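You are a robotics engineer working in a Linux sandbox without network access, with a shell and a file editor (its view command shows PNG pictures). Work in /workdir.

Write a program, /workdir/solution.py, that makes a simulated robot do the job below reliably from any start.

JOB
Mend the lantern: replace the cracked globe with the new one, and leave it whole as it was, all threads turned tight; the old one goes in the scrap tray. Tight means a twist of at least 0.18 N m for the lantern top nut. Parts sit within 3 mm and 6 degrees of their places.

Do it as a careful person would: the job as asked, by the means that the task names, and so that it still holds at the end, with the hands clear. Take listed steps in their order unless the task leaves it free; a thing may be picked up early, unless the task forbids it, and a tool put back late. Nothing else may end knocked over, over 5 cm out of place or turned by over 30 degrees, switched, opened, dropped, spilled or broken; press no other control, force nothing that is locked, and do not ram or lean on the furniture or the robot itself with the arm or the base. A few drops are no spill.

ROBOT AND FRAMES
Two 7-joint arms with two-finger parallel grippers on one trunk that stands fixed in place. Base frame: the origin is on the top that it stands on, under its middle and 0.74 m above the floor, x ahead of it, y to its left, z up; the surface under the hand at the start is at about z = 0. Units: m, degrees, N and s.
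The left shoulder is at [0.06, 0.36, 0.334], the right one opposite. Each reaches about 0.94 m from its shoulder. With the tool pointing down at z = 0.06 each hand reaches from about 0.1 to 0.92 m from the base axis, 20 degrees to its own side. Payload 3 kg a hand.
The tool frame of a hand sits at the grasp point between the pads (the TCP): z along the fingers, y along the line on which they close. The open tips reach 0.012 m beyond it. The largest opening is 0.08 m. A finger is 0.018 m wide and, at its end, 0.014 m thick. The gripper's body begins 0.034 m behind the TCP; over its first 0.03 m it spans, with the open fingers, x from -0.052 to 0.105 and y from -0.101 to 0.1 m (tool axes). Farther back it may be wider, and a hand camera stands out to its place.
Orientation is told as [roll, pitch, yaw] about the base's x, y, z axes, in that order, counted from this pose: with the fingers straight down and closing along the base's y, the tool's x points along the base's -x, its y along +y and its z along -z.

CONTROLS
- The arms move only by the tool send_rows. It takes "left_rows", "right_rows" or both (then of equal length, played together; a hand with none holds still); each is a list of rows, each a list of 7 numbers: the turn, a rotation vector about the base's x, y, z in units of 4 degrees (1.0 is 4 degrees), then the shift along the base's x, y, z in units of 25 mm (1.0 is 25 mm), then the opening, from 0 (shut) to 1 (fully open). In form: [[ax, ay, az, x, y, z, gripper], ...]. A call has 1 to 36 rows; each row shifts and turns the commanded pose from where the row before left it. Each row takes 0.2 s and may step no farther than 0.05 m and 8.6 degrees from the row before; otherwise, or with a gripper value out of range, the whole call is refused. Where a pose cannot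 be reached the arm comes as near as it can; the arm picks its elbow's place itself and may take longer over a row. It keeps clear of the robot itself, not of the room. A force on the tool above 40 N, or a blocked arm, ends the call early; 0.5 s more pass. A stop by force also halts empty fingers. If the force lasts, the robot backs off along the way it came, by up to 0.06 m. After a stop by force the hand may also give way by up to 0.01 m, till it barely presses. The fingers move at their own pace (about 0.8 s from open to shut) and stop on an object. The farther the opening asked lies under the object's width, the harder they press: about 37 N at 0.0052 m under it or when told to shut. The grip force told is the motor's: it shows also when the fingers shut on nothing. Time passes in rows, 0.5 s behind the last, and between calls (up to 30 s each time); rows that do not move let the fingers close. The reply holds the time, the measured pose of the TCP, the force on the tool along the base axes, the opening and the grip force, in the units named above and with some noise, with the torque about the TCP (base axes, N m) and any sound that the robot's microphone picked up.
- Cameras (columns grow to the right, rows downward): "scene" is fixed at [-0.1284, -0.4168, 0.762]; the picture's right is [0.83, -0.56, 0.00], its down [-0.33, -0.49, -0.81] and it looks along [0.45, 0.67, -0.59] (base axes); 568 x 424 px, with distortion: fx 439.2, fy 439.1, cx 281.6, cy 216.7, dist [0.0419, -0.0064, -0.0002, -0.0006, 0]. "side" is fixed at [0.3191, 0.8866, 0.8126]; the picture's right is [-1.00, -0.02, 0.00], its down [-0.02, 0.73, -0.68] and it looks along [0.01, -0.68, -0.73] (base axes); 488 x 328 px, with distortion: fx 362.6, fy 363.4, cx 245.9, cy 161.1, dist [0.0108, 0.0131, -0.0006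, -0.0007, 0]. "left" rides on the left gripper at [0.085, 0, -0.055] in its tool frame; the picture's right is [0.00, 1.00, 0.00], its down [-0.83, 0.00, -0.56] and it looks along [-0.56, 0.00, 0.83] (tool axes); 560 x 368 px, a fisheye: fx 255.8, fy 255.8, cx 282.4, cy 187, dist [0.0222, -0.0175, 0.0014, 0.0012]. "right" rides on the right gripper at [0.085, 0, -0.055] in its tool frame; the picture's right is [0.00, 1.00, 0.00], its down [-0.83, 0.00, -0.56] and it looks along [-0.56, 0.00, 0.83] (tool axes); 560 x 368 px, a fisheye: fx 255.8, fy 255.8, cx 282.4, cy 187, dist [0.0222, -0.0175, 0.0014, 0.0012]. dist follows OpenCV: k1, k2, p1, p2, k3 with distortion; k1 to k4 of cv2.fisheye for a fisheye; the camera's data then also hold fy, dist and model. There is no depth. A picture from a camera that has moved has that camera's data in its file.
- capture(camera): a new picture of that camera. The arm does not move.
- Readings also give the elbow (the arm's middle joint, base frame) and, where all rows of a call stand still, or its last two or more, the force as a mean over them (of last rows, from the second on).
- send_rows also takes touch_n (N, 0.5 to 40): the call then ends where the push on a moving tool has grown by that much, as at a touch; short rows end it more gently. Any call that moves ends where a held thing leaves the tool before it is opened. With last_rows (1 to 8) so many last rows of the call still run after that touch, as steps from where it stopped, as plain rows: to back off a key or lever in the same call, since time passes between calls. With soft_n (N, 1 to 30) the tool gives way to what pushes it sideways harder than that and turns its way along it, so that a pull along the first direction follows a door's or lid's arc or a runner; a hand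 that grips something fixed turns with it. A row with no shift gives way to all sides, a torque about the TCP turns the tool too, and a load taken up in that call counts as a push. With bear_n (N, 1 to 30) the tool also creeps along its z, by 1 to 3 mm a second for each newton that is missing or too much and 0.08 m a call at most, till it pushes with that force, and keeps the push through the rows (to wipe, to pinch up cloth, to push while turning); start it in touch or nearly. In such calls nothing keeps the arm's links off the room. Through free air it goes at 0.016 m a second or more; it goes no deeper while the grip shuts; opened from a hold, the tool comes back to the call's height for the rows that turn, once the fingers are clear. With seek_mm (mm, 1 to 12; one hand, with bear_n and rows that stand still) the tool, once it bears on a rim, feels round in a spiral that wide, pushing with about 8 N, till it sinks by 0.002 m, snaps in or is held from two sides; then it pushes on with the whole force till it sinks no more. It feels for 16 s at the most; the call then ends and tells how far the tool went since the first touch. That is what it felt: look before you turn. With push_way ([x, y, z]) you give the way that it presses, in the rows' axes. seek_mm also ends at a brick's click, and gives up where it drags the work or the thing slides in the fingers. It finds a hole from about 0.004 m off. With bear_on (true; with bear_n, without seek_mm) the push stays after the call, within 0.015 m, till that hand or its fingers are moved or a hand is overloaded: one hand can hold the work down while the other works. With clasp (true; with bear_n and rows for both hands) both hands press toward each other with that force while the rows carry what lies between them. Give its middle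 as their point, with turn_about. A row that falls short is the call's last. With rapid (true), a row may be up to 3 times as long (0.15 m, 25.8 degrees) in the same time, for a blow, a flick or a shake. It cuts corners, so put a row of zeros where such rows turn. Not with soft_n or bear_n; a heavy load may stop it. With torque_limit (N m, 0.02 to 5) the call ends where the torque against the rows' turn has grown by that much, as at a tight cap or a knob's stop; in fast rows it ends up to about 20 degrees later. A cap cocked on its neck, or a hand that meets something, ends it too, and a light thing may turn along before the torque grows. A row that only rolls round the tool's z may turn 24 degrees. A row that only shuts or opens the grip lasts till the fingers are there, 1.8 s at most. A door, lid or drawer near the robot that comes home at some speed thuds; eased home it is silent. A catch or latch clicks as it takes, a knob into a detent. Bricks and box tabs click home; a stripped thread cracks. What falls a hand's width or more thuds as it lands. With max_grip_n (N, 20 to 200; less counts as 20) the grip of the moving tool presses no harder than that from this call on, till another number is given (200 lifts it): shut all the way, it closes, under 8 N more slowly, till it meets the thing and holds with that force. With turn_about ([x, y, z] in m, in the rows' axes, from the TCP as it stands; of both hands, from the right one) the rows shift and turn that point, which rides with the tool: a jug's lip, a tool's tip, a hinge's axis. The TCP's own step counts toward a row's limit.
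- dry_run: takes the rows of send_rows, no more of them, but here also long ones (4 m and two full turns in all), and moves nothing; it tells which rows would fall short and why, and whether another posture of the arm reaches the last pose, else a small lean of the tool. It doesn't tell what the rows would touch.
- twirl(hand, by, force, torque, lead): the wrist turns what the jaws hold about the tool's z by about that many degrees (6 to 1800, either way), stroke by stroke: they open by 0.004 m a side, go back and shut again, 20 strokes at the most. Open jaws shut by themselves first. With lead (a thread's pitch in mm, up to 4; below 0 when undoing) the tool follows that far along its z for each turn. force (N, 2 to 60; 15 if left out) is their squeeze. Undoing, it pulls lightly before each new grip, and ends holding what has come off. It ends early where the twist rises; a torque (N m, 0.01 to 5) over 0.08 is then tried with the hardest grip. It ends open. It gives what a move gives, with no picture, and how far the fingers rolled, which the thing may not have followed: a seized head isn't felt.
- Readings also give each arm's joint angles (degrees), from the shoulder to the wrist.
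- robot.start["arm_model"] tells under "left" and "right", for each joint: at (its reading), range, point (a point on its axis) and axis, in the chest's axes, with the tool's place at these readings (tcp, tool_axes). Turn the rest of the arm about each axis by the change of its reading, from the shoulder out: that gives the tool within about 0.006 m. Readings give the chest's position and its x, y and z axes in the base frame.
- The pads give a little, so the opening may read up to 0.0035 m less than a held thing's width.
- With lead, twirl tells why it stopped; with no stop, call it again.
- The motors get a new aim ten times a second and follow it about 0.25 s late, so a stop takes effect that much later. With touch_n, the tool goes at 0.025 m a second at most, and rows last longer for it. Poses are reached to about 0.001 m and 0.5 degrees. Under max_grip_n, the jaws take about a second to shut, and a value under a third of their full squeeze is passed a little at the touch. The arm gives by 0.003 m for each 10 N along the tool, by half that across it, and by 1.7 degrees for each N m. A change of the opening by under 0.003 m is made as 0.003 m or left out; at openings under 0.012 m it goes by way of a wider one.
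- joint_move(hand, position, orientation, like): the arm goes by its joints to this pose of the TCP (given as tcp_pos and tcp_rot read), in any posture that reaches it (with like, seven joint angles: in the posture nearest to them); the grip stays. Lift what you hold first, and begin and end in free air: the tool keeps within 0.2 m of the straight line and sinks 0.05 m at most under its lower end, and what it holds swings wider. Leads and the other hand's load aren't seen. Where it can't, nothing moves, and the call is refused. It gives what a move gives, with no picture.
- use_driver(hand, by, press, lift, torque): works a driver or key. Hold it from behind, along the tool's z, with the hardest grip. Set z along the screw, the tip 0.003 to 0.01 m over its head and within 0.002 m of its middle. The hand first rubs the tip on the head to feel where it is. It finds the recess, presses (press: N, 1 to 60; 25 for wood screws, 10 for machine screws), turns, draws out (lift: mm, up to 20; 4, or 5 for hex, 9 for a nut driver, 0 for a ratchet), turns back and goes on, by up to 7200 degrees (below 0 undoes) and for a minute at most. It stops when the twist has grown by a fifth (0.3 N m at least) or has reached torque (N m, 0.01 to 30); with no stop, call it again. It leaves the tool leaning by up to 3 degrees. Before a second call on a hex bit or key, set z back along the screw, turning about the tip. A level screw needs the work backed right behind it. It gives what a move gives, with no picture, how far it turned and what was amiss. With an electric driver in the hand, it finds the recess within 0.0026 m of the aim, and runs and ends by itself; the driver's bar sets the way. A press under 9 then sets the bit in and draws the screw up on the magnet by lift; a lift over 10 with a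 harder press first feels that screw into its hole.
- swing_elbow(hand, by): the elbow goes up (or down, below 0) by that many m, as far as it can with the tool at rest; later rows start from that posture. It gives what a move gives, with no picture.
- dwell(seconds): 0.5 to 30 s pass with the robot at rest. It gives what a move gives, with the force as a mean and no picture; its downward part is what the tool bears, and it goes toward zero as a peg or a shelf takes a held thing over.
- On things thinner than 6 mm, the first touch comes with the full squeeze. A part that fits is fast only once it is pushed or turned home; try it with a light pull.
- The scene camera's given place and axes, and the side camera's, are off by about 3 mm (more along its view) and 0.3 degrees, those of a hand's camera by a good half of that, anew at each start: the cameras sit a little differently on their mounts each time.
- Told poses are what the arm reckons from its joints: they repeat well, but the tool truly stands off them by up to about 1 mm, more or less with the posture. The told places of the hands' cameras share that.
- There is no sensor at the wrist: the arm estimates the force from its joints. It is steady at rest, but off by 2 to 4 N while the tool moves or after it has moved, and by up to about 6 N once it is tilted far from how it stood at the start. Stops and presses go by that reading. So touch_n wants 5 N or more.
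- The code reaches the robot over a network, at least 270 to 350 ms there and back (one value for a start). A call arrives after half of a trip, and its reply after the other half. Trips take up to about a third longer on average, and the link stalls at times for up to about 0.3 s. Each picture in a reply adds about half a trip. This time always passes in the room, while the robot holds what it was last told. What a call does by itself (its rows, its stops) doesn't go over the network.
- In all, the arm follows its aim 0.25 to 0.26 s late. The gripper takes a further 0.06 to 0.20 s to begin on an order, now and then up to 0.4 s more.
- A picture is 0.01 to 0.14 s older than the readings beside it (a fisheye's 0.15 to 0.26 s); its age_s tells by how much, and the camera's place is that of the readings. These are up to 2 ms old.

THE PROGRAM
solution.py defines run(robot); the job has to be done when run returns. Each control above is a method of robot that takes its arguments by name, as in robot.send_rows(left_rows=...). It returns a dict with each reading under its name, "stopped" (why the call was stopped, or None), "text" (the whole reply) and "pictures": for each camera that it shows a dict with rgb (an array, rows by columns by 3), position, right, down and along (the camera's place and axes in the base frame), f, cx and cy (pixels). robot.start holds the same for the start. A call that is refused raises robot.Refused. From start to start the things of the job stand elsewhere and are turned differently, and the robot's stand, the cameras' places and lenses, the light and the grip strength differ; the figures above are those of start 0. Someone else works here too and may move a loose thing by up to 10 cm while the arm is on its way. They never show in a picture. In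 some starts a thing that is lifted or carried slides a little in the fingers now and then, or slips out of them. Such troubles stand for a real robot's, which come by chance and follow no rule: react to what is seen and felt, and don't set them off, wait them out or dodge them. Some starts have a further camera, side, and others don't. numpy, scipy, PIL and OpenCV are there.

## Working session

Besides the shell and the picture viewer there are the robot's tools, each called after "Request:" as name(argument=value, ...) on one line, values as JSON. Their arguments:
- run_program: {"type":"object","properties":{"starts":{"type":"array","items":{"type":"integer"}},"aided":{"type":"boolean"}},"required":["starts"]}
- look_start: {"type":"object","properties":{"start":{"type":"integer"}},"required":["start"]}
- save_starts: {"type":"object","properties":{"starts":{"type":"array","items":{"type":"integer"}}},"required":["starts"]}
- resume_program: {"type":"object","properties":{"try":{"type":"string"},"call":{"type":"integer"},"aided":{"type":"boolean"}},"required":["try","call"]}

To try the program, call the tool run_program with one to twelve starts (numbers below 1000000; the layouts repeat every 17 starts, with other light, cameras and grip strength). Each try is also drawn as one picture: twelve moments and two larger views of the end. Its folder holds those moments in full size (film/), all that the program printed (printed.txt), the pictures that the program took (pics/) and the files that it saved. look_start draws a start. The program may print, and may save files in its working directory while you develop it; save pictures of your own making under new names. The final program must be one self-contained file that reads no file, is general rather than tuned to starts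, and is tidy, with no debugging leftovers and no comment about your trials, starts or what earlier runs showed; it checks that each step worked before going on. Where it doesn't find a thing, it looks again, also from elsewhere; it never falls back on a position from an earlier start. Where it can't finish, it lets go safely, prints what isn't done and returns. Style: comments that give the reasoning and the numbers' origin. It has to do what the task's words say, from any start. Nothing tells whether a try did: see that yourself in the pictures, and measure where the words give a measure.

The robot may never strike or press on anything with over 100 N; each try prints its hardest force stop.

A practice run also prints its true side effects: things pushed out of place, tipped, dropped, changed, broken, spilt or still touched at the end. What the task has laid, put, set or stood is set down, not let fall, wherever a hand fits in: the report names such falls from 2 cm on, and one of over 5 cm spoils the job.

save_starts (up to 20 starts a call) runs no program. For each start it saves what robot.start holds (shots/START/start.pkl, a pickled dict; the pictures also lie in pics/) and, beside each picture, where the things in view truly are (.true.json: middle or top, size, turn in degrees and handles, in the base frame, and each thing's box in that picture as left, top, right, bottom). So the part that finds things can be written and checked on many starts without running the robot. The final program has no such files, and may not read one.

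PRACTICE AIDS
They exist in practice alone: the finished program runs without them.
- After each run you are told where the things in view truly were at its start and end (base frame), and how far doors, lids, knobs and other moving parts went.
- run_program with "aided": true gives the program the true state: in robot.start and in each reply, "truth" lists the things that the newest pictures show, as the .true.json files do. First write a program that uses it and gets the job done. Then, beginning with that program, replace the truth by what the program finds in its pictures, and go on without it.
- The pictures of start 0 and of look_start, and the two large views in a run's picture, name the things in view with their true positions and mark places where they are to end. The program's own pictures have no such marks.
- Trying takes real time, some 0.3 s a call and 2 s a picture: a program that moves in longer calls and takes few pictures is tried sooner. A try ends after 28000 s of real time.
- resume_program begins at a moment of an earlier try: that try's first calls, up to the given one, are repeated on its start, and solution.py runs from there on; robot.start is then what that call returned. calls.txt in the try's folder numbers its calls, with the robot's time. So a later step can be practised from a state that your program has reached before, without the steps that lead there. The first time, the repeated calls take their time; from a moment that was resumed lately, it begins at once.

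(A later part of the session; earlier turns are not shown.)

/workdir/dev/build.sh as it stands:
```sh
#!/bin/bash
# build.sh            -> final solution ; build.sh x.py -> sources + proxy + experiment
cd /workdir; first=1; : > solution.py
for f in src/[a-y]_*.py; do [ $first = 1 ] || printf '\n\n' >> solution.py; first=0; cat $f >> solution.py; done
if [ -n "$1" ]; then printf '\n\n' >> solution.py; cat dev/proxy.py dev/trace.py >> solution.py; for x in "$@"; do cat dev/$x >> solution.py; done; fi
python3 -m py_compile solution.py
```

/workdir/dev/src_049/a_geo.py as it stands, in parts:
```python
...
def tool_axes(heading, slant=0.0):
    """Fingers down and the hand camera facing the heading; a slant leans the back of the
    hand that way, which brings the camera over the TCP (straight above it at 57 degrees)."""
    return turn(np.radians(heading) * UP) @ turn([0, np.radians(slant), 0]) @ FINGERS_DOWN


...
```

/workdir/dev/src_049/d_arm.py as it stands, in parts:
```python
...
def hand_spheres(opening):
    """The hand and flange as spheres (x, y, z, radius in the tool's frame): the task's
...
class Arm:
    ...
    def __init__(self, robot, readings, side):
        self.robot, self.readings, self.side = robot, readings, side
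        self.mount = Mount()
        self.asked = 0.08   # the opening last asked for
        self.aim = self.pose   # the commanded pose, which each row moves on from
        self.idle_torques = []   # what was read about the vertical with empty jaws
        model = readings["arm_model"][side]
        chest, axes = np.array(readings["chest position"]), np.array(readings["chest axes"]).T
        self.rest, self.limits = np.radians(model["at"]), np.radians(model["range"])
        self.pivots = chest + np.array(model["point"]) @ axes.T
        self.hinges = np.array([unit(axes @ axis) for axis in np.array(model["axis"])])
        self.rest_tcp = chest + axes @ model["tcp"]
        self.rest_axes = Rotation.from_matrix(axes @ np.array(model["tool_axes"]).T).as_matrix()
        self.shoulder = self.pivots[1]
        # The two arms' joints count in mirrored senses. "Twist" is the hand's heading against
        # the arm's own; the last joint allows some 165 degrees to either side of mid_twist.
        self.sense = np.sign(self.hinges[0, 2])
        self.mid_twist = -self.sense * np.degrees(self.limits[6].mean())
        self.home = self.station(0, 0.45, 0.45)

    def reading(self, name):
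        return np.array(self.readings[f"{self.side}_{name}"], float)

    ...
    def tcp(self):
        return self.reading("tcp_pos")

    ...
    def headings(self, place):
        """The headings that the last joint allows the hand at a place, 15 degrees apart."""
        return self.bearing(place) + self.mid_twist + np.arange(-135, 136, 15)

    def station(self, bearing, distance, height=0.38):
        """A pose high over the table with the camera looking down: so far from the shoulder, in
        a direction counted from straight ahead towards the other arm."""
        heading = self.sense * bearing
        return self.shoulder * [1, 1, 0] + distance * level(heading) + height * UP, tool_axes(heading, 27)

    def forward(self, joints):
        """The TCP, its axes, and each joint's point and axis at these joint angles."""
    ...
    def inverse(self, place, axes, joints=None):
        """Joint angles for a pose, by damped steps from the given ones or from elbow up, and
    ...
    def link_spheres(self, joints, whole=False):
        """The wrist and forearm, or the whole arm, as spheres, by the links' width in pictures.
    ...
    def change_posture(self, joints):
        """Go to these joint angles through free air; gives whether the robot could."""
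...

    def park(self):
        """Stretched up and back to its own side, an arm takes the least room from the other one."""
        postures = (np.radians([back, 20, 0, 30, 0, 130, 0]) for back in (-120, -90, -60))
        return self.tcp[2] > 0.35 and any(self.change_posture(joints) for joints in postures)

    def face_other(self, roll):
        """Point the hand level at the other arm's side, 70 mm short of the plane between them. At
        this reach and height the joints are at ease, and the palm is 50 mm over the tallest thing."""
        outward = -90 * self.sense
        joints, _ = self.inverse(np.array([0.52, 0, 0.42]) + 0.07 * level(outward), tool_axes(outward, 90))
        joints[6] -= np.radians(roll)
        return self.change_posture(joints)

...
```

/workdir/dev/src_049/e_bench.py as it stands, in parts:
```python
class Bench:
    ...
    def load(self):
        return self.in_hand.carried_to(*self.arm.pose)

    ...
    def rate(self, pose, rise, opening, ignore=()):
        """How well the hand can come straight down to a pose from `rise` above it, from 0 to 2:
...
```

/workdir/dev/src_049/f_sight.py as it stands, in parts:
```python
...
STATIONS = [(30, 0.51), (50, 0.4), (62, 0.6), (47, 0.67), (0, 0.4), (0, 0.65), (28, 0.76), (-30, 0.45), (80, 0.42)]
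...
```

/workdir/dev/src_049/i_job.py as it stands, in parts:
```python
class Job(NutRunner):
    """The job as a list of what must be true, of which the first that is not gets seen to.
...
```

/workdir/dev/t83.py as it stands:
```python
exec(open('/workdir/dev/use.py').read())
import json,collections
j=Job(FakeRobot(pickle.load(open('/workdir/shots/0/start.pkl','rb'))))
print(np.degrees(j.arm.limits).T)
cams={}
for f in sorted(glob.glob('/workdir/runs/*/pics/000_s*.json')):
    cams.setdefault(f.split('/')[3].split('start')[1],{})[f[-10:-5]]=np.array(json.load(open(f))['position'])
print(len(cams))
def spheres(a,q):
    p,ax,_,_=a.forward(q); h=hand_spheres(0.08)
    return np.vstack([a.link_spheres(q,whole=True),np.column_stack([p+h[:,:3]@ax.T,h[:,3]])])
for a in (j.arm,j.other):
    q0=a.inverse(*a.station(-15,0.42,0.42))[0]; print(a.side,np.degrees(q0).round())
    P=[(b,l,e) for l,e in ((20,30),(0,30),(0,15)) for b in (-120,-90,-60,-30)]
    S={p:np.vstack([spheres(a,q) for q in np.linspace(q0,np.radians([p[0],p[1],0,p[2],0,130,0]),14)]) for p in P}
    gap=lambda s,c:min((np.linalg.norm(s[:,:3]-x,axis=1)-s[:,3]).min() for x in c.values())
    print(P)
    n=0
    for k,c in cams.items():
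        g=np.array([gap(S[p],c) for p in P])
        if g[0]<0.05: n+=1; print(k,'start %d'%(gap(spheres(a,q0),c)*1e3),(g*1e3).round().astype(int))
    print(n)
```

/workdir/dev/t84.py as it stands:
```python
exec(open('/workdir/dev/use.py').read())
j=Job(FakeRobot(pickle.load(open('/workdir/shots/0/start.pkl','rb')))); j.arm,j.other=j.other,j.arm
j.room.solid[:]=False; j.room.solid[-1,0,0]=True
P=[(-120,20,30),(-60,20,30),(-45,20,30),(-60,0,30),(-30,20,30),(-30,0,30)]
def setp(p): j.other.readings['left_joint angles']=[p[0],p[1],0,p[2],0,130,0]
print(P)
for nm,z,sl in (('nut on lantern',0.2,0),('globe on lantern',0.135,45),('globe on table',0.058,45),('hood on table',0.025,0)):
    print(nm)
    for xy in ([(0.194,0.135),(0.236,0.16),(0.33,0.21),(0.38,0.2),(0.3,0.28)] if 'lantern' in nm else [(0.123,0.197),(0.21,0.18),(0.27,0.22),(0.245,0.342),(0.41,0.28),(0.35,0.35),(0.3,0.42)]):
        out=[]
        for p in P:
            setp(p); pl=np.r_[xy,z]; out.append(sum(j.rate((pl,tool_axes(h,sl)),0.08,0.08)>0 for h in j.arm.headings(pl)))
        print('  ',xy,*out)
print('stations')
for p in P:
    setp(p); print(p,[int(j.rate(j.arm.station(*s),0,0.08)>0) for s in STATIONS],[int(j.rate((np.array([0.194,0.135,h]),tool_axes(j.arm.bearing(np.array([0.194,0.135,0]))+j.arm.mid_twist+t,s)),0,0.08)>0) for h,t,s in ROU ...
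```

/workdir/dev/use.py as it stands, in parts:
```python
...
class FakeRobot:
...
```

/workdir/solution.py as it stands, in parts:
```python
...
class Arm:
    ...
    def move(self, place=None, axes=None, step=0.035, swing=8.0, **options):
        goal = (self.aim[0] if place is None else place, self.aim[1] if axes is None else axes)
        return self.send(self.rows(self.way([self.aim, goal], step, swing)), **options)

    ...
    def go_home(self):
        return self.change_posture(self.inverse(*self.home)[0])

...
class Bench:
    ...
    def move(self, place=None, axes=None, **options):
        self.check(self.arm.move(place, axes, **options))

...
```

```bash
cd /workdir; cat src/i_job.py; cat dev/use.py; time python3 dev/t83.py 2>&1 | tail -90
```

```text
class Job(NutRunner):
    """The job as a list of what must be true, of which the first that is not gets seen to.
    So after a slip, or when a thing was moved, the work goes on from how things then stand."""

    def __init__(self, robot):
        super().__init__(robot)
        self.inspected = False
        self.trouble = None      # what went wrong in the last step
        self.troubles = []       # all that went wrong so far, in words
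        self.changes = 0

    @property
    def scrapped(self):
        return "old globe" in self.things and self.in_tray(self.things["old globe"].middle)

    @property
    def sound(self):
        """Whether all that is on the lantern may stay there."""
        return self.stack == MENDED[:len(self.stack)] and not self.askew

    def next_step(self):
        if self.trouble:
            return self.back_off
        if not self.overview:
            return self.survey
        if self.wrong_arm:
            return self.put_aside if self.held else self.change_arms
        if not self.arm.mount.known and self.missing != "base":
            return self.calibrate
        if self.missing:
            return self.search
        if "new globe" not in (*self.things, self.held):
            return self.find_new_globe
        if self.held == "old globe":
            return self.scrap if self.slant > -20 else self.put_aside   # any lower, the camera would meet the rim
        if self.held:
            due = self.sound and self.scrapped and self.held == MENDED[len(self.stack)]
            well_held = abs(self.slant - PARTS[self.held].slant) < 8 and not self.fumbled
            if well_held and self.in_hand.shape is UPTURNED_RING:
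                return self.turn_over
            return self.seat if due and well_held else self.put_aside
        if self.stack[-1:] == ["nut"] and not self.sound:
            return self.take_nut_off
        if not (self.sound and self.scrapped and self.stack == MENDED):
            return self.pick
        if not self.tight:
            return self.tighten
        return None if self.inspected else self.inspect

    def find_new_globe(self):
        """Its faint outline takes a calibrated camera; nothing is undone before it is found."""
        self.find("new globe", self.overview)

    def change_arms(self):
        self.changes += 1
        if self.changes > 6:
            raise Hopeless("neither arm finds a way")
        super().change_arms()
        self.wrong_arm = False

    def reach_for(self, name):
        """Open over a part, and give the place for the grip. Space that no picture has covered counts
        as solid, so a look round may make room. If there is still none for the proper grip, any
        other will do to bring the part into the open."""
        try:
            return self.look_over(name, self.proper_grips(name))
        except NoWay:
            list(self.look_round(self.things[name].middle))
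        try:
            return self.look_over(name, self.proper_grips(name))
        except NoWay:
            if name in self.stack:
                raise
            self.awkward.append(self.things[name].middle)
        return self.look_over(name, self.other_grips(name))

    def pick(self):
        """Take the next part: off the lantern, for the tray, or for the lantern; but first any that
        has fallen onto something else."""
        name = self.stack[-1] if not self.sound else MENDED[len(self.stack)] if self.scrapped else "old globe"
        name = next((other for other, body in self.things.items() if body.propped), name)
        self.untwist()
        self.close_on(name, self.reach_for(name))
        self.take_up(name)

    def back_off(self):
        """After a mishap: let go of anything that is not the load, and get clear of the rod."""
        arm, trouble, self.trouble = self.arm, self.trouble, None
        self.wrong_arm = self.wrong_arm or isinstance(trouble, NoWay)
        if arm.tcp[2] < 0.3:
            if not self.held:
                arm.bear(0)
                arm.grip(arm.opening + 0.016)
            lowest = min(arm.tcp[2] - 0.012, self.load.sole[2] if self.held else 1.0)
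            self.rise(self.clear_of_rod(lowest) if np.linalg.norm((arm.tcp - self.lantern)[:2]) < 0.06 else 0.03)

    def inspect(self):
        """A last look at the old globe in the tray, and at the lantern from clear above."""
        self.look_over("old globe", self.grips("old globe", [0, 25, 45]))
        over = self.lantern + (ROD_TOP + 0.1) * UP
        self.hover([(over, tool_axes(heading)) for heading in self.arm.headings(over)], 0, self.arm.opening)
        self.sight_lantern(self.look())
        self.inspected = True

    def work(self):
        """The job is some 20 steps long, and a mishap adds up to 6."""
        for _ in range(90):
            step = self.next_step()
            if step is None:
                return
            self.chosen = []
            try:
                step()
            except Unfinished as trouble:
                if self.troubles.count(str(trouble)) == 6:
                    raise Hopeless(f"again and again {trouble}") from trouble
                print(f"Trying again: {trouble}.")
                self.troubles.append(str(trouble))
                self.trouble = trouble
                self.shunned += self.chosen
        raise Hopeless("too much went wrong")

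    def give_up(self, reason):
        """Set any load down, on a free place or else straight below, and say what is left to do."""
        for step in (self.back_off, self.put_aside, self.set_down_here):
            try:
                if self.held or step == self.back_off:
                    step()
            except Unfinished as trouble:
                print(f"While stopping: {trouble}.")
        left = [f"the {name} is not on the lantern" for name in MENDED if name not in self.stack]
        left += ["the old globe is not in the tray"] * (not self.scrapped) + ["the nut is not tight"] * (not self.tight)
        print(f"Not done, as {reason}: {'; '.join(left) or 'the last check is missing'}.")

    def set_down_here(self):
        self.lower(self.load.sole * [1, 1, 0])
        self.let_go(self.load.sole[2], 0.1)


def run(robot):
    job = Job(robot)
    try:
        job.work()
        print("Done: the lantern is whole with the new globe, and the old globe is in the tray.")
    except Hopeless as reason:
        job.give_up(reason)
import glob,pickle,os
_src=''.join(open(f).read()+'\n\n' for f in sorted(glob.glob('/workdir/src/[a-y]_*.py')))
exec(compile(_src,'src','exec'),globals())
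np.set_printoptions(precision=2,suppress=True,linewidth=200)
def rpy2R(rpy): return Rotation.from_euler('xyz',rpy,degrees=True).as_matrix()@FINGERS_DOWN
def ldv(f,mount=None,h='right'):
    d=pickle.load(open(f,'rb')); s=d['state']
    hand=(np.array(s[h+'_tcp_pos']),rpy2R(s[h+'_tcp_rot']),s[h+'_grip_width']) if h+'_tcp_pos' in s else None
    v=View(d['pic'],mount,hand); v.truth=d['truth']; return v
def overlay(v,bodies,others=(),sc=3,pad=12,reach=2,size=None):
    px=[];fo=[]
    for b in bodies:
        p,w,k=outline_points(v,b,[*bodies,*others])
        if len(p): px.append(v.project(p)); f,a,c=find_edges(v,p,w,k,reach); fo.append((np.linalg.norm(f-px[-1],axis=1)<0.8)&(c>6))
    if not px: return cv2.resize(v.rgb[:,:,::-1].astype(np.uint8),(size or 400,size or 400))
    px=np.concatenate(px); ok=np.concatenate(fo); lo=np.maximum(px.min(0)-pad,0).astype(int); hi=(px.max(0)+pad).astype(int)
    im=v.rgb[lo[1]:hi[1],lo[0]:hi[0],::-1].astype(np.uint8)
    if size: sc=size/max(im.shape[:2])
    im=cv2.resize(im,None,fx=sc,fy=sc,interpolation=cv2.INTER_CUBIC)
    for p,o in zip(px,ok): cv2.circle(im,tuple(np.round(((p-lo+0.5)*sc-0.5)*16).astype(int)),20,(0,255,0) if o else (0,0,255),-1,cv2.LINE_AA,4)
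    return im
def tile(ims,cols,out='/workdir/dev/a.png'):
    H=max(i.shape[0] for i in ims); W=max(i.shape[1] for i in ims)
    ims=[cv2.copyMakeBorder(i,0,H-i.shape[0],0,W-i.shape[1],0) for i in ims]
    while len(ims)%cols: ims.append(ims[0]*0)
    cv2.imwrite(out,np.vstack([np.hstack(ims[i:i+cols]) for i in range(0,len(ims),cols)]))
class FakeRobot:
    def __init__(s,start): s.start=start
def replay(run,start,upto=10**9,side='right'):
    """A Job with the room carved from a run's pictures."""
    st=pickle.load(open(f'/workdir/shots/{start%17}/start.pkl','rb')); j=Job(FakeRobot(st))
    for p in st['pictures'].values():
        if p.get('model')!='fisheye': j.room.carve(View(p))
    for f in sorted(glob.glob(f'/workdir/runs/{run}/v*.pkl')):
        if int(f[-8:-4])>upto: break
        d=pickle.load(open(f,'rb')); s=d['state']; h=min(('left','right'),key=lambda h:np.linalg.norm(np.array(s[h+'_tcp_pos'])-d['pic']['position']))
        j.room.carve(ldv(f,None,h)); j.arm.readings.update(s)
    j.arm.aim=j.arm.pose
    for n,k,sh in(('base','gas lantern base',BASE),('new globe','new globe',NEW_GLOBE),('tray','scrap tray',TRAY)):
        t=d['truth'][k]; j.things[n]=Body(sh,np.array(t['centre'])*[1,1,0]); j.room.forget(j.things[n].foot,sh.radius+0.025)
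    return j
def show_room(j):
    j.room.gap(np.zeros((1,3))); H=((j.room.gaps<0)*j.room.points[...,2]).max(2)
    return cv2.resize(cv2.applyColorMap((H/0.28*255).astype(np.uint8)[::-1,::-1],cv2.COLORMAP_JET),None,fx=5,fy=5,interpolation=0)
94 start 321 [  7  25 148 290  35  96 210 287  77 149 249 293]
95 start 367 [-41   1 186 345 -15  52 177 310  16 105 212 314]
96 start 279 [ -4  12 155 279 -16  47 140 213  17  66 149 209]
204 start 384 [-25 -66  54 259 -30 -21  62 214 -20   9  98 227]
206 start 320 [-43 -56 131 285  -2   9 117 245  18  50 149 250]
208 start 392 [-38 -32  -8 259  18  53 131 274  35  75 164 290]
210 start 419 [-26 -57 111 313 -16  13 101 260   7  37 137 261]
211 start 220 [-18 -19  -1  47  21  41  61 114  31  55  71 120]
212 start 334 [ 44  -5  -4 187 -50 -23 -14 130 -33 -33  14 143]
213 start 278 [ -3 -39 -32 156 -51  -6  -1 137 -21  -2  35 156]
214 start 410 [ -7 -21  94 330  14  75 186 337  48 119 227 357]
215 start 316 [ 12  35 200 253  89 173 289 268 142 224 300 264]
218 start 363 [-15   1 118 293 -24  27 140 293   0  74 183 308]
219 start 291 [-40 -48 105 256  -9  34 118 224  28  64 155 231]
220 start 333 [-36 -13  91 259  -8  12 125 270   0  62 165 284]
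221 start 355 [-19  -4  30 270  59  87 166 247  78 115 155 152]
222 start 393 [ -7 -19 -19 230  -3  33  84 217  21  47 112 232]
223 start 347 [-41   3 171 323   6  61 184 303  27 119 224 308]
227 start 420 [-48 -41 179 361 -24  22 138 309   7  63 172 293]
228 start 304 [  9  36 179 302  77 139 230 285 117 193 244 287]
229 start 359 [-32 -30 104 285 -24  -9 103 262 -16  36 144 269]
236 start 285 [-24 -25 109 254  30  73 168 243  73 116 199 248]
238 start 393 [-44   1 190 359 -17  38 167 321   2  89 200 319]
240 start 324 [ 11 -20 115 272 -15  -4  74 219   3   9  99 214]
241 start 450 [ 21 -18 142 344 -27  29 112 277  14  54 144 262]
244 start 483 [-13   7 157 410  90 149 259 411 118 191 298 430]
1001 start 320 [  7  57 131 259  31 100 208 304  77 147 242 309]
1002 start 344 [ 29  77 206 329  77 161 273 326 134 216 288 326]
1005 start 288 [-24 -25 133 275 -21  32 130 220  24  62 150 222]
1010 start 309 [-15  14 162 300  46  92 207 277  72 146 237 279]
1011 start 407 [-15  -1 129 345  40 114 226 373  85 160 265 384]
1013 start 428 [ -1  35 266 410  95 186 305 405 145 240 347 408]
1014 start 300 [-39  29 185 301  44  77 199 268  62 130 218 266]
1017 start 251 [  7  21 142 235  37 113 227 248  83 163 252 249]
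1018 start 316 [-63 -49  63 237  -2   5  92 239   7  36 133 254]
1019 start 279 [ -9  31 168 280  97 151 209 265 135 189 223 266]
1022 start 303 [ 20  -2 128 269 -22   8  87 203  -1  14  94 206]
1026 start 433 [-13 -33 148 364  18  80 196 352  55 124 238 366]
1027 start 210 [-11 -33 -32  57 -60 -45 -17  49 -59 -24 -23  65]
1028 start 359 [  4  11 127 301   5  72 188 326  47 124 229 332]
1029 start 279 [-71 -63  20 189  18  18  68 201   1  27 107 219]
1030 start 423 [-18  18 118 358  82 141 245 385 111 182 281 402]
1031 start 312 [ -4  14 123 248  23  76 190 268  55 128 228 266]
1034 start 354 [-44 -10 161 320  -6  45 167 300   7 103 209 307]
1035 start 339 [ 10  59 158 292  43 121 234 318  96 172 273 322]
1036 start 304 [ -4  20  61 236  -4  43 144 271  13  86 177 285]
1039 start 360 [ 11  19 105 294  -5  71 182 325  36 119 220 332]
1040 start 504 [ -2  24 127 394  96 137 232 380 117 169 268 397]
1043 start 453 [-18  -2  61 327  69 100 190 335  82 132 223 351]
1044 start 281 [  1  30 162 281 100 152 211 266 135 192 226 266]
1046 start 293 [-59 -64  53 220   5  23  81 221  13  30 122 228]
1047 start 485 [ 24  72 191 424 142 210 317 461 180 254 355 474]
1051 start 366 [ -5  14  85 297  20  78 185 328  47 124 224 344]
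1053 start 230 [-35 -50  54 196   1  46 101 172  30  71 121 179]
1056 start 313 [-31 -22 154 298  -3   8 133 241  22  52 150 242]
1057 start 403 [ -9 -44 156 334 -30   4 103 276 -14  27 134 255]
1060 start 403 [ 19 -42  64 272 -40  -3  59 210 -24  16  90 214]
1061 start 277 [-28 -33  94 240  23  70 159 232  62 109 187 238]
1062 start 390 [ -6  -9  82 310   2  63 173 322  40 106 212 341]
1065 start 337 [ -3  17 147 293  29  91 206 303  59 145 246 310]
1068 start 286 [-27  54 198 286  20  74 174 248  57 107 190 238]
1069 start 278 [ 12 -23 -22 157 -39  -8   1 127 -34   5  27 143]
1070 start 240 [ -8   9 125 239 101 137 173 223 126 155 184 223]
97
right [-15.  -7.   0. 111.  -0. 103.  -0.]
[(-120, 20, 30), (-90, 20, 30), (-60, 20, 30), (-30, 20, 30), (-120, 0, 30), (-90, 0, 30), (-60, 0, 30), (-30, 0, 30), (-120, 0, 15), (-90, 0, 15), (-60, 0, 15), (-30, 0, 15)]
4 start 140 [-27 -13  10  85   9   4  41 106  -7  21  54 118]
13 start 160 [ 29  12 -15  33 -41 -63 -34  46 -69 -59 -14  54]
14 start 156 [-23   1  -6  83 -15 -13  -3  83 -13 -11  10  94]
29 start 141 [-44 -25 -37  78   8  35  75 123  26  52  89 128]
46 start 182 [-29 -18   5 121  42  70 113 164  58  88 127 168]
57 start 130 [ 25   8 -24 -31 -19 -46 -51   5 -38 -51 -41  12]
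70 start 58 [  9  -5 -33 -31   9   4 -20 -39   7   1 -28 -48]
72 start 143 [-18 -22 -23  90 -53 -29  17  83 -38 -10  35  89]
81 start 563 [ 32  59 172 422 153 186 263 405 172 208 295 420]
89 start 193 [ 27  17  35 146  90 120 150 181 108 138 154 181]
239 start 171 [ 45  24 -13  22 -21 -59 -43  34 -47 -48 -25  42]
242 start 159 [-57 -44 -12 108 -15  17  65 123   5  38  82 129]
1002 start 208 [-16 -30  69 190  68 105 137 186  90 121 150 186]
1016 start 189 [-62 -53  21 150   1  38  90 147  25  60 108 153]
1039 start 43 [43 43 35 12 43 43 35 21 43 43 33 18]
1051 start 57 [-13 -24 -24  -8 -11  -1   3  30 -12  -2  10  33]
1054 start 373 [  9 -34  -2 171  15  57 103 200  39  84 117 213]
1058 start 161 [-49 -33  -2 120  -1  31  81 129  18  52  97 135]
1065 start -23 [-24 -24 -36 -36 -24 -24 -24 -24 -24 -24 -24 -24]
1066 start 122 [-43 -43 -31  54 -48 -24  18  75 -32  -5  32  80]
1067 start 476 [-12 -39 116 340  51  99 160 301  81 110 191 316]
1069 start 173 [ 34   9 -26 -13 -28 -63 -48 -24 -55 -54 -36 -14]
1070 start 129 [-42 -75 -53   7 -23 -28 -46 -11 -16 -31 -24   2]
23
real	0m0.809s
user	0m0.818s
sys	0m0.106s
```

```bash
cd /workdir; cat src/f_sight.py; python3 dev/t84.py
```

```text
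RESTING = [0.01, 0.01, 0.6 * MM, 0, 0, 0]   # a fit's slack for a thing on its support; z for the arm's own error
ROLLING = [0.01, 0.01, 0.6 * MM, 0, 0, 0.25]   # for a tube on its side, which may also point anywhere
PROPPED = [0.01, 0.01, 8 * MM, 0.25, 0.25, 0]   # for a flat part that has fallen onto something
ON_ROD = [0.3 * MM, 0.3 * MM, 4 * MM, 0, 0, 0]   # for a part whose hole runs up and down the rod
AROUND = [0 * UP] + [5 * MM * level(heading) for heading in (0, 90, 180, 270)]

# What each thing looks like from above, as (cue, height, inner and outer radius, weight).
LOOKS = {
    "base": [("teal", 0.04, 0.04, 0.055, 1.0), ("teal", 0.03, 0.07, 0.08, -0.5)],
    "nut": [("yellow", 0.012, 0, 0.011, 1.0), ("yellow", 0.012, 0.025, 0.035, -1.0)],
    "hood": [("teal", 0.006, 0.008, 0.04, 1.0), ("teal", 0.006, 0.05, 0.06, -1.0)],
    "ring": [("grey", 0.021, 0.005, 0.02, 1.0), ("grey", 0.012, 0.04, 0.05, -1.0)],
    "old globe": [("soot", 0.035, 0, 0.026, 1.0), ("soot", 0.035, 0.06, 0.07, -1.0)],
    "new globe": [("line", 0.07, 0.0255, 0.028, 1.0), ("line", 0.07, 0, 0.021, -0.7),
                  ("line", 0.07, 0.033, 0.04, -0.5)],
    "lying globe": [("glass", 0.028, 0, 0.026, 1.0), ("glass", 0.028, 0.05, 0.06, -1.0)],
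}
# Where to look from, as (bearing, distance): the first four cover the middle of the table.
STATIONS = [(30, 0.51), (50, 0.4), (62, 0.6), (47, 0.67), (0, 0.4), (0, 0.65), (28, 0.76), (-30, 0.45), (80, 0.42)]
# Close looks at the lantern, as (height, twist, slant); the first, high one shows what stands round it.
ROUND_LANTERN = [(0.29, 0, 0), (0.245, -115, 0), (0.25, -45, 35), (0.24, -25, 0), (0.24, 65, 0), (0.24, 135, 0),
                 (0.25, 95, 30)]


class Lookout(Bench):
    """Finding things, and keeping track of them."""

    def __init__(self, robot):
        super().__init__(robot)
        self.overview = []   # the first pictures of the whole table

    def look(self):
        view = self.arm.look()
        self.room.carve(view)
        return view

    def in_the_way(self, *but):
        return self.bodies(*but) + ([self.load] if self.held else [])

    @property
    def lantern(self):
        return self.things["base"].foot

    def lantern_parts(self):
        """What a fit of the lantern goes by: not the nut, whose height varies, nor a globe, which has play."""
        return ["base"] + [name for name in self.stack if name in ("ring", "hood")]

    def shift_lantern(self, foot):
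        shift = foot - self.lantern
        for name in ["base", *self.stack]:
            self.things[name] = self.things[name].shifted(shift)

    def seat_of(self, name):
        return self.lantern + PARTS[name].seat * UP

    def seated(self, name):
        return resting(name, self.seat_of(name))

    def in_tray(self, place):
        """Whether a place is over the tray's floor, however the tray is turned."""
        return "tray" in self.things and np.linalg.norm((place - self.things["tray"].foot)[:2]) < 0.06

    def survey(self):
        """Look the table over with both hands' cameras, and find the lantern and the tray."""
        for picture in self.robot.start["pictures"].values():
            if picture.get("model") != "fisheye":
                self.room.carve(View(picture))
        self.go(*self.arm.station(-15, 0.42, 0.42))
        views = [self.look()]
        self.change_arms()
        self.stack = ["old globe", *MENDED[1:]]
        self.things["base"] = Body(BASE, 0 * UP)
        self.things.update({name: self.seated(name) for name in self.stack})
        self.find("base", views)
        self.find("tray", views)
        self.overview = views

    def tour(self, poses):
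        """Pictures from those of these poses that the hand can get to."""
        for pose in poses:
            if self.rate(pose, 0, self.arm.opening) > 0 and self.go(*pose):
                yield self.look()

    def look_round(self, place):
        """Pictures of a place from four sides, from just above the tallest thing."""
        over = np.r_[place[:2], Room.TALLEST + 0.025]
        headings = self.arm.bearing(over) + self.arm.mid_twist + np.array([-135, -45, 45, 135])
        return self.tour([(over - 0.08 * level(heading), tool_axes(heading)) for heading in headings])

    def find(self, name, views):
        """Find a thing anywhere, in the last five of these pictures; station after station adds one."""
        stations = self.tour([self.arm.station(*station) for station in STATIONS])
        while len(views) < 5 or not self.spot(name, views[-5:], Plan(), afar=True):
            views.append(next(stations, None))
            if views[-1] is None:
                raise NoWay(f"the {name} is nowhere to be seen")
        self.room.forget(self.things[name].middle, self.things[name].shape.radius + 0.02)

    def search(self):
        """Find the missing thing: near where it last was, or else anywhere on the table."""
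        last = self.things[self.missing].middle
        views = list(self.look_round(last))
        if not (views and self.spot(self.missing, views, Plan(last, 0.2))):
            self.find(self.missing, [])
        self.missing = None

    def slid(self, name, views, bodies):
        """These guesses at a part, each slid onto the edges near it; the likeliest first."""
        views = clearest(views, name, bodies[0]) if bodies else []
        scans = [scan(views, body, self.in_the_way(name)) for body in bodies]
        return [body for _, body in sorted(scans, key=lambda one: -one[0])]

    def guesses(self, name, views, plan):
        """Where and how a thing may be, as (bodies, slack) to fit. Its colours place it well on the
        bare table, but up to 20 mm off if it is see-through or stands next to something."""
        def places(look):
            return [place + TRAY_FLOOR * self.in_tray(place) * UP
                    for _, place in plan.peaks(plan.score(views, LOOKS[look]), 0.3)]

        if name == "base":
            parts = [self.things[part] for part in self.lantern_parts()]
            return [([body.shifted(place - self.lantern) for body in parts], RESTING) for place in places(name)]
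        guesses = []
        for shape in [PARTS[name].shape] + [UPTURNED_RING] * (name == "ring"):
            standing = [Body(shape, place) for place in places(name)]
            guesses += [([body], RESTING) for body in standing + self.slid(name, views, standing)[:2]]
            if name in ("ring", "hood"):
                guesses += [([body.shifted(lift * MM * UP)], PROPPED) for body in standing[:2] for lift in (6, 18)]
        if "globe" in name:
            lying = [resting(name, place, heading) for heading in range(0, 180, 12)
                     for place in places("lying globe" if name == "new globe" else name)[:3]]
            guesses += [([body], ROLLING) for body in self.slid(name, views, lying)[:4]]
        last = self.things.get(name)   # a slip is noticed up to 0.1 m farther along the hand's way
        if last and np.linalg.norm((last.foot - self.lantern)[:2]) < 0.12 and all(
                PARTS[part].seat < PARTS[name].seat for part in self.stack if part != name):
            dropped_on = self.seated(name).shifted(THREAD_LENGTH * UP * (name == "nut"))
            guesses.append(([dropped_on], RESTING if "globe" in name else ON_ROD))
        return guesses

    def spot(self, name, views, plan, afar=False):
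        """Look for a thing on a part of the table; gives whether it was found. Clutter reaches
        a weight of about 1.5 at most, so what shows only faintly from afar gets a closer look."""
        if name == "tray":
            middle = find_tray(views)
            if middle is not None:
                self.things[name] = Body(TRAY, middle)
            return middle is not None
        others = self.in_the_way(name, *(["base", *self.stack] if name == "base" else []))
        fits = []
        for bodies, slack in self.guesses(name, views, plan):
            one = fit(clearest(views, name, bodies[0]), bodies, slack, others=others, reaches=(12, 8, 4, 2.5, 2))
            # What comes out level is fitted better as resting. Heights come out up to 3 mm too low, not more.
            if one.body.propped == (slack is PROPPED) and one.body.hull()[:, 2].min() > -6 * MM:
                fits.append(one)
        if name != "base":   # a part is either beside the lantern, or on it and no lower than its seat
            fits = [one for one in fits if np.linalg.norm((one.body.middle - self.lantern)[:2]) > BASE.radius
                    or one.body.foot[2] > PARTS[name].seat - 2.5 * MM]
        # In full view the ring's right way up fits better by 0.2 or more; in doubt it is taken as upright.
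        found = max(fits, key=lambda one: (min(one.weight, 2), one.share - 0.1 * (one.body.shape is UPTURNED_RING)),
                    default=None)
        if found and afar and 0.8 < found.weight < 3:
            return self.spot(name, views + list(self.look_round(found.body.middle)), Plan(found.body.middle, 0.1))
        if found is None or found.weight < 2:
            return False
        if name == "base":
            self.shift_lantern(found.body.foot)
        else:
            dropped_on = bool(found.body.middle[2] > 0.08)
            self.askew = dropped_on or (self.askew and name not in self.stack)   # it may have caught on an edge
            self.things[name] = found.body
            self.stack = [part for part in self.stack if part != name] + [name] * dropped_on
        return True

    def lose(self, name):
        self.missing = name
        raise Unfinished(f"the {name} is not where it was")

    def sight_lantern(self, view):
        names = self.lantern_parts()
        found = best_fit([view], [self.things[name].shifted(-self.lantern[2] * UP) for name in names], RESTING, AROUND,
                         others=self.in_the_way(*names), reaches=(12, 6, 3, 2))
        if not found.sure():
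            self.lose("base")
        self.shift_lantern(found.body.foot)

    def sight(self, name, view, slack=RESTING):
        """Fit a part anew, near where it should be. Streaks in a lying globe's glass would catch
        a wide search for edges, so there the outline is first slid into place as a whole."""
        body, shifts, reaches = self.things[name], np.array(AROUND), (12, 6, 3, 2)
        if body.propped:
            slack = np.multiply(PROPPED, 0.2)   # one picture tells its height and lean less well than four did
        elif body.lying:
            turned = [resting(name, body.sole, heading_of(body.axis) + degrees) for degrees in range(-6, 7, 3)]
            body, slack, shifts, reaches = self.slid(name, [view], turned)[0], ROLLING, 0.4 * shifts, reaches[1:]
        found = best_fit(clearest([view], name, body), [body], slack, shifts,
                         others=self.in_the_way(name), reaches=reaches)
        if not found.sure(0.4 if body.shape.clear else 0.55):   # a pale line is lost against anything pale
            self.lose(name)
        self.things[name] = found.body
        return found.body

    def calibrate(self):
        """Find how the working hand's camera truly sits. Seen from all sides and at a slant, the
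        lantern only stands in one and the same place if the camera's error is allowed for."""
        arm = self.arm
        middle = arm.bearing(self.lantern) + arm.mid_twist
        views = list(self.tour([(self.lantern + height * UP, tool_axes(middle + twist, slant))
                                for height, twist, slant in ROUND_LANTERN]))
        if len(views) < (1 if self.other.mount.known else 3):   # if the other arm has had its turn, any will do
            raise NoWay("the hand cannot get round the lantern")
        names = self.lantern_parts()
        found = fit(views, [self.things[name] for name in names], RESTING, others=self.in_the_way(*names),
                    reaches=(12, 8, 4, 2.5, 2, 2), mount=arm.mount)
        if not found.sure():
            arm.mount.error = np.zeros(6)
            self.lose("base")
        arm.mount.known = True
        self.shift_lantern(found.body.foot)
[(-120, 20, 30), (-60, 20, 30), (-45, 20, 30), (-60, 0, 30), (-30, 20, 30), (-30, 0, 30)]
nut on lantern
   (0.194, 0.135) 19 19 19 19 19 19
   (0.236, 0.16) 19 19 19 19 19 19
   (0.33, 0.21) 19 19 19 19 19 19
   (0.38, 0.2) 19 19 19 19 19 19
   (0.3, 0.28) 19 19 19 19 17 19
globe on lantern
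   (0.194, 0.135) 11 11 11 11 10 11
   (0.236, 0.16) 10 10 10 10 10 10
   (0.33, 0.21) 13 13 13 13 12 13
   (0.38, 0.2) 16 16 16 16 12 15
   (0.3, 0.28) 7 7 7 7 7 7
globe on table
   (0.123, 0.197) 1 1 1 1 1 1
   (0.21, 0.18) 6 6 6 6 6 6
   (0.27, 0.22) 9 9 9 9 9 9
   (0.245, 0.342) 2 2 2 2 2 2
   (0.41, 0.28) 9 9 9 9 9 9
   (0.35, 0.35) 4 4 4 4 4 4
   (0.3, 0.42) 1 1 1 1 1 1
hood on table
   (0.123, 0.197) 5 5 5 5 5 5
   (0.21, 0.18) 19 19 19 19 19 19
   (0.27, 0.22) 19 19 19 19 19 19
   (0.245, 0.342) 0 0 0 0 0 0
   (0.41, 0.28) 19 19 19 19 19 19
   (0.35, 0.35) 19 19 19 19 19 19
   (0.3, 0.42) 0 0 0 0 0 0
stations
(-120, 20, 30) [1, 1, 1, 0, 1, 1, 0, 1, 1] [1, 1, 1, 1, 1, 1, 1]
(-60, 20, 30) [1, 1, 1, 0, 1, 1, 0, 1, 1] [1, 1, 1, 1, 1, 1, 1]
(-45, 20, 30) [1, 1, 1, 0, 1, 1, 0, 1, 1] [1, 1, 1, 1, 1, 1, 1]
(-60, 0, 30) [1, 1, 1, 0, 1, 1, 0, 1, 1] [1, 1, 1, 1, 1, 1, 1]
(-30, 20, 30) [1, 1, 1, 0, 1, 1, 0, 1, 1] [1, 1, 0, 1, 1, 1, 1]
(-30, 0, 30) [1, 1, 1, 0, 1, 1, 0, 1, 1] [1, 1, 1, 1, 1, 1, 1]
```

```bash
cd /workdir; python3 - <<'EOF'
import re
p='src/d_arm.py'; s=open(p).read()
s=s.replace('''        self.home = self.station(0, 0.45, 0.45)
''','''        self.home = self.station(0, 0.45, 0.45)
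        self.fixed_cameras = np.array([picture["position"] for picture in readings["pictures"].values()
                                       if picture.get("model") != "fisheye"])
''')
old=s[s.index('    def park(self):'):s.index('    def face_other(self, roll):')]
new='''    def camera_gap(self, joints):
        """The least gap that the arm keeps to the fixed cameras on its way to these joint angles."""
        hand, spheres = hand_spheres(self.opening), []
        for angles in np.linspace(self.joints, joints, 15)[1:]:
            place, axes, _, _ = self.forward(angles)
            spheres += [self.link_spheres(angles, whole=True),
                        np.column_stack([place + hand[:, :3] @ axes.T, hand[:, 3]])]
        spheres = np.vstack(spheres)
        return (np.linalg.norm(spheres[:, None, :3] - self.fixed_cameras, axis=-1) - spheres[:, 3:]).min()

    def park(self):
        """Stretched up and back to its own side, an arm takes the least room from the other one.
        It swings less far back where that would bring it within 50 mm of a fixed camera."""
        postures = [np.radians([back, lean, 0, 30, 0, 130, 0])
                    for back, lean in ((-120, 20), (-90, 20), (-60, 20), (-60, 0), (-30, 0))]
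        postures.sort(key=lambda joints: -min(self.camera_gap(joints), 0.05))
        return self.tcp[2] > 0.35 and any(self.change_posture(joints) for joints in postures)

'''
s=s.replace(old,new); open(p,'w').write(s)
EOF
cat > dev/t85.py <<'EOF'
exec(open('/workdir/dev/use.py').read())
import json,collections,time
j=Job(FakeRobot(pickle.load(open('/workdir/shots/0/start.pkl','rb'))))
print(j.arm.fixed_cameras)
cams={}
for f in sorted(glob.glob('/workdir/runs/*/pics/000_s*.json')):
    cams.setdefault(f.split('/')[3].split('start')[1],{})[f[-10:-5]]=np.array(json.load(open(f))['position'])
for a in (j.arm,j.other):
    q0=a.inverse(*a.station(-15,0.42,0.42))[0]
    a.readings[a.side+'_joint angles']=np.degrees(q0); a.readings[a.side+'_tcp_pos']=[0,0,0.42]
    got=[]; a.change_posture=lambda q:got.append(q) or True
    cnt=collections.Counter(); low=[]
    for k,c in cams.items():
        a.fixed_cameras=np.array(list(c.values())); t=time.time(); a.park(); dt=time.time()-t; q=got[-1]
        cnt[tuple(np.degrees(q[:2]).round())]+=1
        if a.camera_gap(q)<0.05: low.append((k,round(a.camera_gap(q)*1e3)))
    print(a.side,len(cams),dict(cnt),low,dt)
    for b,l in ((-120,20),(-60,20),(-60,0),(-30,0)): print(b,l,a.forward(np.radians([b,l,0,30,0,130,0]))[0])
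# room for the left arm when the right one is parked
j=Job(FakeRobot(pickle.load(open('/workdir/shots/0/start.pkl','rb'))))
j.room.solid[:]=False; j.room.solid[-1,0,0]=True
P=[(-120,20,30),(-60,20,30),(-60,0,30),(-30,0,30)]
def setp(p): j.other.readings['right_joint angles']=[p[0],p[1],0,p[2],0,130,0]
for nm,z,sl in (('nut on lantern',0.2,0),('globe on lantern',0.135,45),('globe on table',0.058,45),('hood on table',0.025,0)):
    print(nm)
    for xy in [(0.194,0.135),(0.33,0.21),(0.38,0.2),(0.3,0),(0.4,-0.1),(0.5,0.1),(0.3,-0.2),(0.45,0.3)]:
        out=[]
        for p in P:
            setp(p); pl=np.r_[xy,z]; out.append(sum(j.rate((pl,tool_axes(h,sl)),0.08,0.08)>0 for h in j.arm.headings(pl)))
        print('  ',xy,*out)
for p in P:
    setp(p); print(p,[int(j.rate(j.arm.station(*s),0,0.08)>0) for s in STATIONS])
EOF
python3 dev/t85.py; cat dev/full.py | head -60; cat dev/ends.py
```

```text
[[-0.13 -0.42  0.76]
 [ 0.32  0.89  0.81]]
left 181 {(np.float64(-60.0), np.float64(0.0)): 13, (np.float64(-120.0), np.float64(20.0)): 82, (np.float64(-60.0), np.float64(20.0)): 70, (np.float64(-30.0), np.float64(0.0)): 8, (np.float64(-90.0), np.float64(20.0)): 8} [('60', 46), ('1027', 49)] 0.014975547790527344
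-120 20 [-0.2   0.81  0.71]
-60 20 [0.32 0.81 0.71]
-60 0 [0.24 0.67 0.86]
-30 0 [0.37 0.54 0.86]
right 181 {(np.float64(-120.0), np.float64(20.0)): 164, (np.float64(-30.0), np.float64(0.0)): 7, (np.float64(-60.0), np.float64(0.0)): 7, (np.float64(-90.0), np.float64(20.0)): 1, (np.float64(-60.0), np.float64(20.0)): 2} [('13', 46), ('57', 27), ('70', 9), ('239', 47), ('1051', 29), ('1065', -9), ('1069', 37), ('1070', -6)] 0.015143632888793945
-120 20 [-0.2  -0.81  0.71]
-60 20 [ 0.32 -0.81  0.71]
-60 0 [ 0.24 -0.67  0.86]
-30 0 [ 0.37 -0.54  0.86]
nut on lantern
   (0.194, 0.135) 0 0 0 0
   (0.33, 0.21) 0 0 0 0
   (0.38, 0.2) 19 19 19 19
   (0.3, 0) 19 19 19 19
   (0.4, -0.1) 19 19 19 19
   (0.5, 0.1) 19 19 19 19
   (0.3, -0.2) 19 19 19 19
   (0.45, 0.3) 19 19 19 19
globe on lantern
   (0.194, 0.135) 12 12 12 12
   (0.33, 0.21) 14 14 14 14
   (0.38, 0.2) 16 16 16 16
   (0.3, 0) 18 18 18 18
   (0.4, -0.1) 17 17 17 17
   (0.5, 0.1) 17 17 17 17
   (0.3, -0.2) 10 10 10 10
   (0.45, 0.3) 17 17 17 17
globe on table
   (0.194, 0.135) 13 13 13 13
   (0.33, 0.21) 14 14 14 14
   (0.38, 0.2) 17 17 17 17
   (0.3, 0) 17 17 17 17
   (0.4, -0.1) 17 17 17 17
   (0.5, 0.1) 16 16 16 16
   (0.3, -0.2) 10 10 10 10
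   (0.45, 0.3) 17 17 17 17
hood on table
   (0.194, 0.135) 0 0 0 0
   (0.33, 0.21) 0 0 0 0
   (0.38, 0.2) 19 19 19 19
   (0.3, 0) 19 19 19 19
   (0.4, -0.1) 19 19 19 19
   (0.5, 0.1) 19 19 19 19
   (0.3, -0.2) 19 19 19 19
   (0.45, 0.3) 19 19 19 19
(-120, 20, 30) [1, 1, 1, 0, 1, 1, 0, 1, 1]
(-60, 20, 30) [1, 1, 1, 0, 1, 1, 0, 1, 1]
(-60, 0, 30) [1, 1, 1, 0, 1, 1, 0, 1, 1]
(-30, 0, 30) [1, 1, 1, 0, 1, 1, 0, 1, 1]
_run=run
_next=Job.next_step
def _ns(s):
    st=_next(s); r=_R[0]
    r.log('STEP',getattr(st,'__name__',None),s.arm.side,'held',s.held,'stack',s.stack,'trouble',repr(s.trouble),{n:np.round(b.foot*1e3,1).tolist() for n,b in s.things.items()})
    return st
Job.next_step=_ns
_lower=Job.lower
def _lw(s,foot):
    h=_lower(s,foot); _R[0].log('LOWER',s.held,'%.1f'%(h*1e3),'in_hand',s.in_hand.foot*1e3); return h
Job.lower=_lw
_sn=Job.sight_nut
def _snn(s,h):
    x=_sn(s,h); T=_R[0].truth
    _R[0].log('NUT %.2f'%(x*1e3),*(['true %.1f'%(T['lantern top nut']['centre'][2]*1e3-193.5),'yaw nut %d hood %d base %d'%(T['lantern top nut']['yaw'],T['lantern hood']['yaw'],T['gas lantern base']['yaw']),T['gas lantern base']['centre'][:2]] if 'lantern top nut' in T and 'gas lantern base' in T else [])); return x
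Job.sight_nut=_snn
def run(robot):
    traced(robot,_run)
import cv2,glob,sys,numpy as np
ims=[]
for r in sorted(glob.glob(f'/workdir/runs/{sys.argv[1]}_start*')):
    im=cv2.imread(r+'/film.png')[600:,40:600]; im=cv2.resize(im,(520,371)); cv2.putText(im,r[-4:],(5,25),0,0.8,(0,0,255),2); ims.append(im)
while len(ims)%3: ims.append(ims[0]*0)
cv2.imwrite('/workdir/dev/a.png',np.vstack([np.hstack(ims[i:i+3]) for i in range(0,len(ims),3)]))
```

```bash
cd /workdir; cat > dev/x_park.py <<'EOF'
def run(robot):
    j=Job(robot)
    for k in range(2):
        a=j.arm
        for back,lean in ((-60,20),(-60,0),(-30,0)):
            a.move(*a.station(-15,0.42,0.42))
            q=np.radians([back,lean,0,30,0,130,0])
            ok=a.change_posture(q); print(a.side,back,lean,ok,np.degrees(a.joints).round(),a.tcp)
            ok=a.go_home(); print('  home',ok,np.degrees(a.joints).round(),a.tcp)
        a.move(*a.station(-15,0.42,0.42)); print('park',a.park(),np.degrees(a.joints).round())
        j.arm,j.other=j.other,j.arm
EOF
cat src/[a-y]_*.py dev/x_park.py > solution.py; python3 -m py_compile solution.py && echo ok
```

```text
ok
```

Request:
run_program(starts=[1068])

```text
start 1068: the program ran to its end; ended at 65 s after 22 calls; force stops 0; side effects: none; picture: runs/051_start1068/film.png
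truly, at the start (base frame, m): gas lantern base middle [0.236, 0.13, 0.099], turned -114.0 degrees; new globe middle [0.267, 0.216, 0.035], turned -122.0 degrees; vent ring middle [0.236, 0.13, 0.152], turned -114.0 degrees; lantern hood middle [0.236, 0.13, 0.174], turned -114.0 degrees; lantern top nut middle [0.236, 0.13, 0.193], turned -114.0 degrees; cracked globe middle [0.236, 0.13, 0.112], turned -114.0 degrees; scrap tray top [0.22, -0.21, 0.004], turned -90.0 degrees; leaflet middle [0.516, 0.277, 0.133], turned -98.0 degrees; leaflet middle [0.881, 0.0, 0.133], turned 90.0 degrees
truly, at the end (base frame, m): gas lantern base middle [0.236, 0.13, 0.099], turned -114.0 degrees; new globe middle [0.267, 0.216, 0.035], turned -122.0 degrees; vent ring middle [0.236, 0.13, 0.152], turned -114.0 degrees; lantern hood middle [0.236, 0.13, 0.174], turned -114.0 degrees; lantern top nut middle [0.236, 0.13, 0.193], turned -114.0 degrees; cracked globe middle [0.236, 0.13, 0.112], turned -114.0 degrees; scrap tray top [0.22, -0.21, 0.004], turned -90.0 degrees
left -60 20 True [-55.  20. -11.  30.   5. 130.  -2.] [0.3173 0.8064 0.7052]
  home True [-15.  -2.  15. 101.   0. 108.  -0.] [0.5092 0.3591 0.4503]
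left -60 0 True [-50.   1. -10.  29.   0. 131.  -0.] [0.2379 0.6686 0.8595]
  home True [-18.  -2.  18. 101.   0. 108.  -0.] [0.5091 0.3601 0.4503]
left -30 0 True [-30.  -0.  -0.  30.   0. 130.  -0.] [0.3689 0.538  0.8599]
  home True [-13.  -2.  13. 101.   0. 108.  -0.] [0.5088 0.3599 0.4502]
park True [-86.  20.  -9.  30.   4. 130.  -2.]
right -60 20 True [-59.  20.  -2.  31.   1. 130.   0.] [ 0.318  -0.805   0.7063]
  home True [ -9.  -2.   8. 101.   0. 108.  -0.] [ 0.5097 -0.3605  0.4499]
right -60 0 True [-49.  -1. -10.  32.  -0. 129.   0.] [ 0.2383 -0.6675  0.8596]
  home True [-17.  -2.  17. 101.   0. 108.  -0.] [ 0.5097 -0.3595  0.4506]
right -30 0 True [-29.  -0.  -1.  30.  -0. 130.   0.] [ 0.3692 -0.5377  0.8597]
  home True [-13.  -2.  12. 101.   0. 108.  -0.] [ 0.5086 -0.36    0.4505]
park True [-118.   21.   -4.   28.    2.  131.   -1.]
```

```bash
cd /workdir; dev/build.sh && python3 dev/lint.py; cp solution.py dev/final_052.py; rm -rf dev/src_052; cp -r src dev/src_052; diff dev/final_049.py solution.py
```

```text
669a670,671
>         self.fixed_cameras = np.array([picture["position"] for picture in readings["pictures"].values()
>                                        if picture.get("model") != "fisheye"])
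848a851,860
>     def camera_gap(self, joints):
>         """The least gap that the arm keeps to the fixed cameras on its way to these joint angles."""
>         hand, spheres = hand_spheres(self.opening), []
>         for angles in np.linspace(self.joints, joints, 15)[1:]:
>             place, axes, _, _ = self.forward(angles)
>             spheres += [self.link_spheres(angles, whole=True),
>                         np.column_stack([place + hand[:, :3] @ axes.T, hand[:, 3]])]
>         spheres = np.vstack(spheres)
>         return (np.linalg.norm(spheres[:, None, :3] - self.fixed_cameras, axis=-1) - spheres[:, 3:]).min()
> 
850,851c862,866
<         """Stretched up and back to its own side, an arm takes the least room from the other one."""
<         postures = (np.radians([back, 20, 0, 30, 0, 130, 0]) for back in (-120, -90, -60))
---
>         """Stretched up and back to its own side, an arm takes the least room from the other one.
>         It swings less far back where that would bring it within 50 mm of a fixed camera."""
>         postures = [np.radians([back, lean, 0, 30, 0, 130, 0])
>                     for back, lean in ((-120, 20), (-90, 20), (-60, 20), (-60, 0), (-30, 0))]
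>         postures.sort(key=lambda joints: -min(self.camera_gap(joints), 0.05))
```

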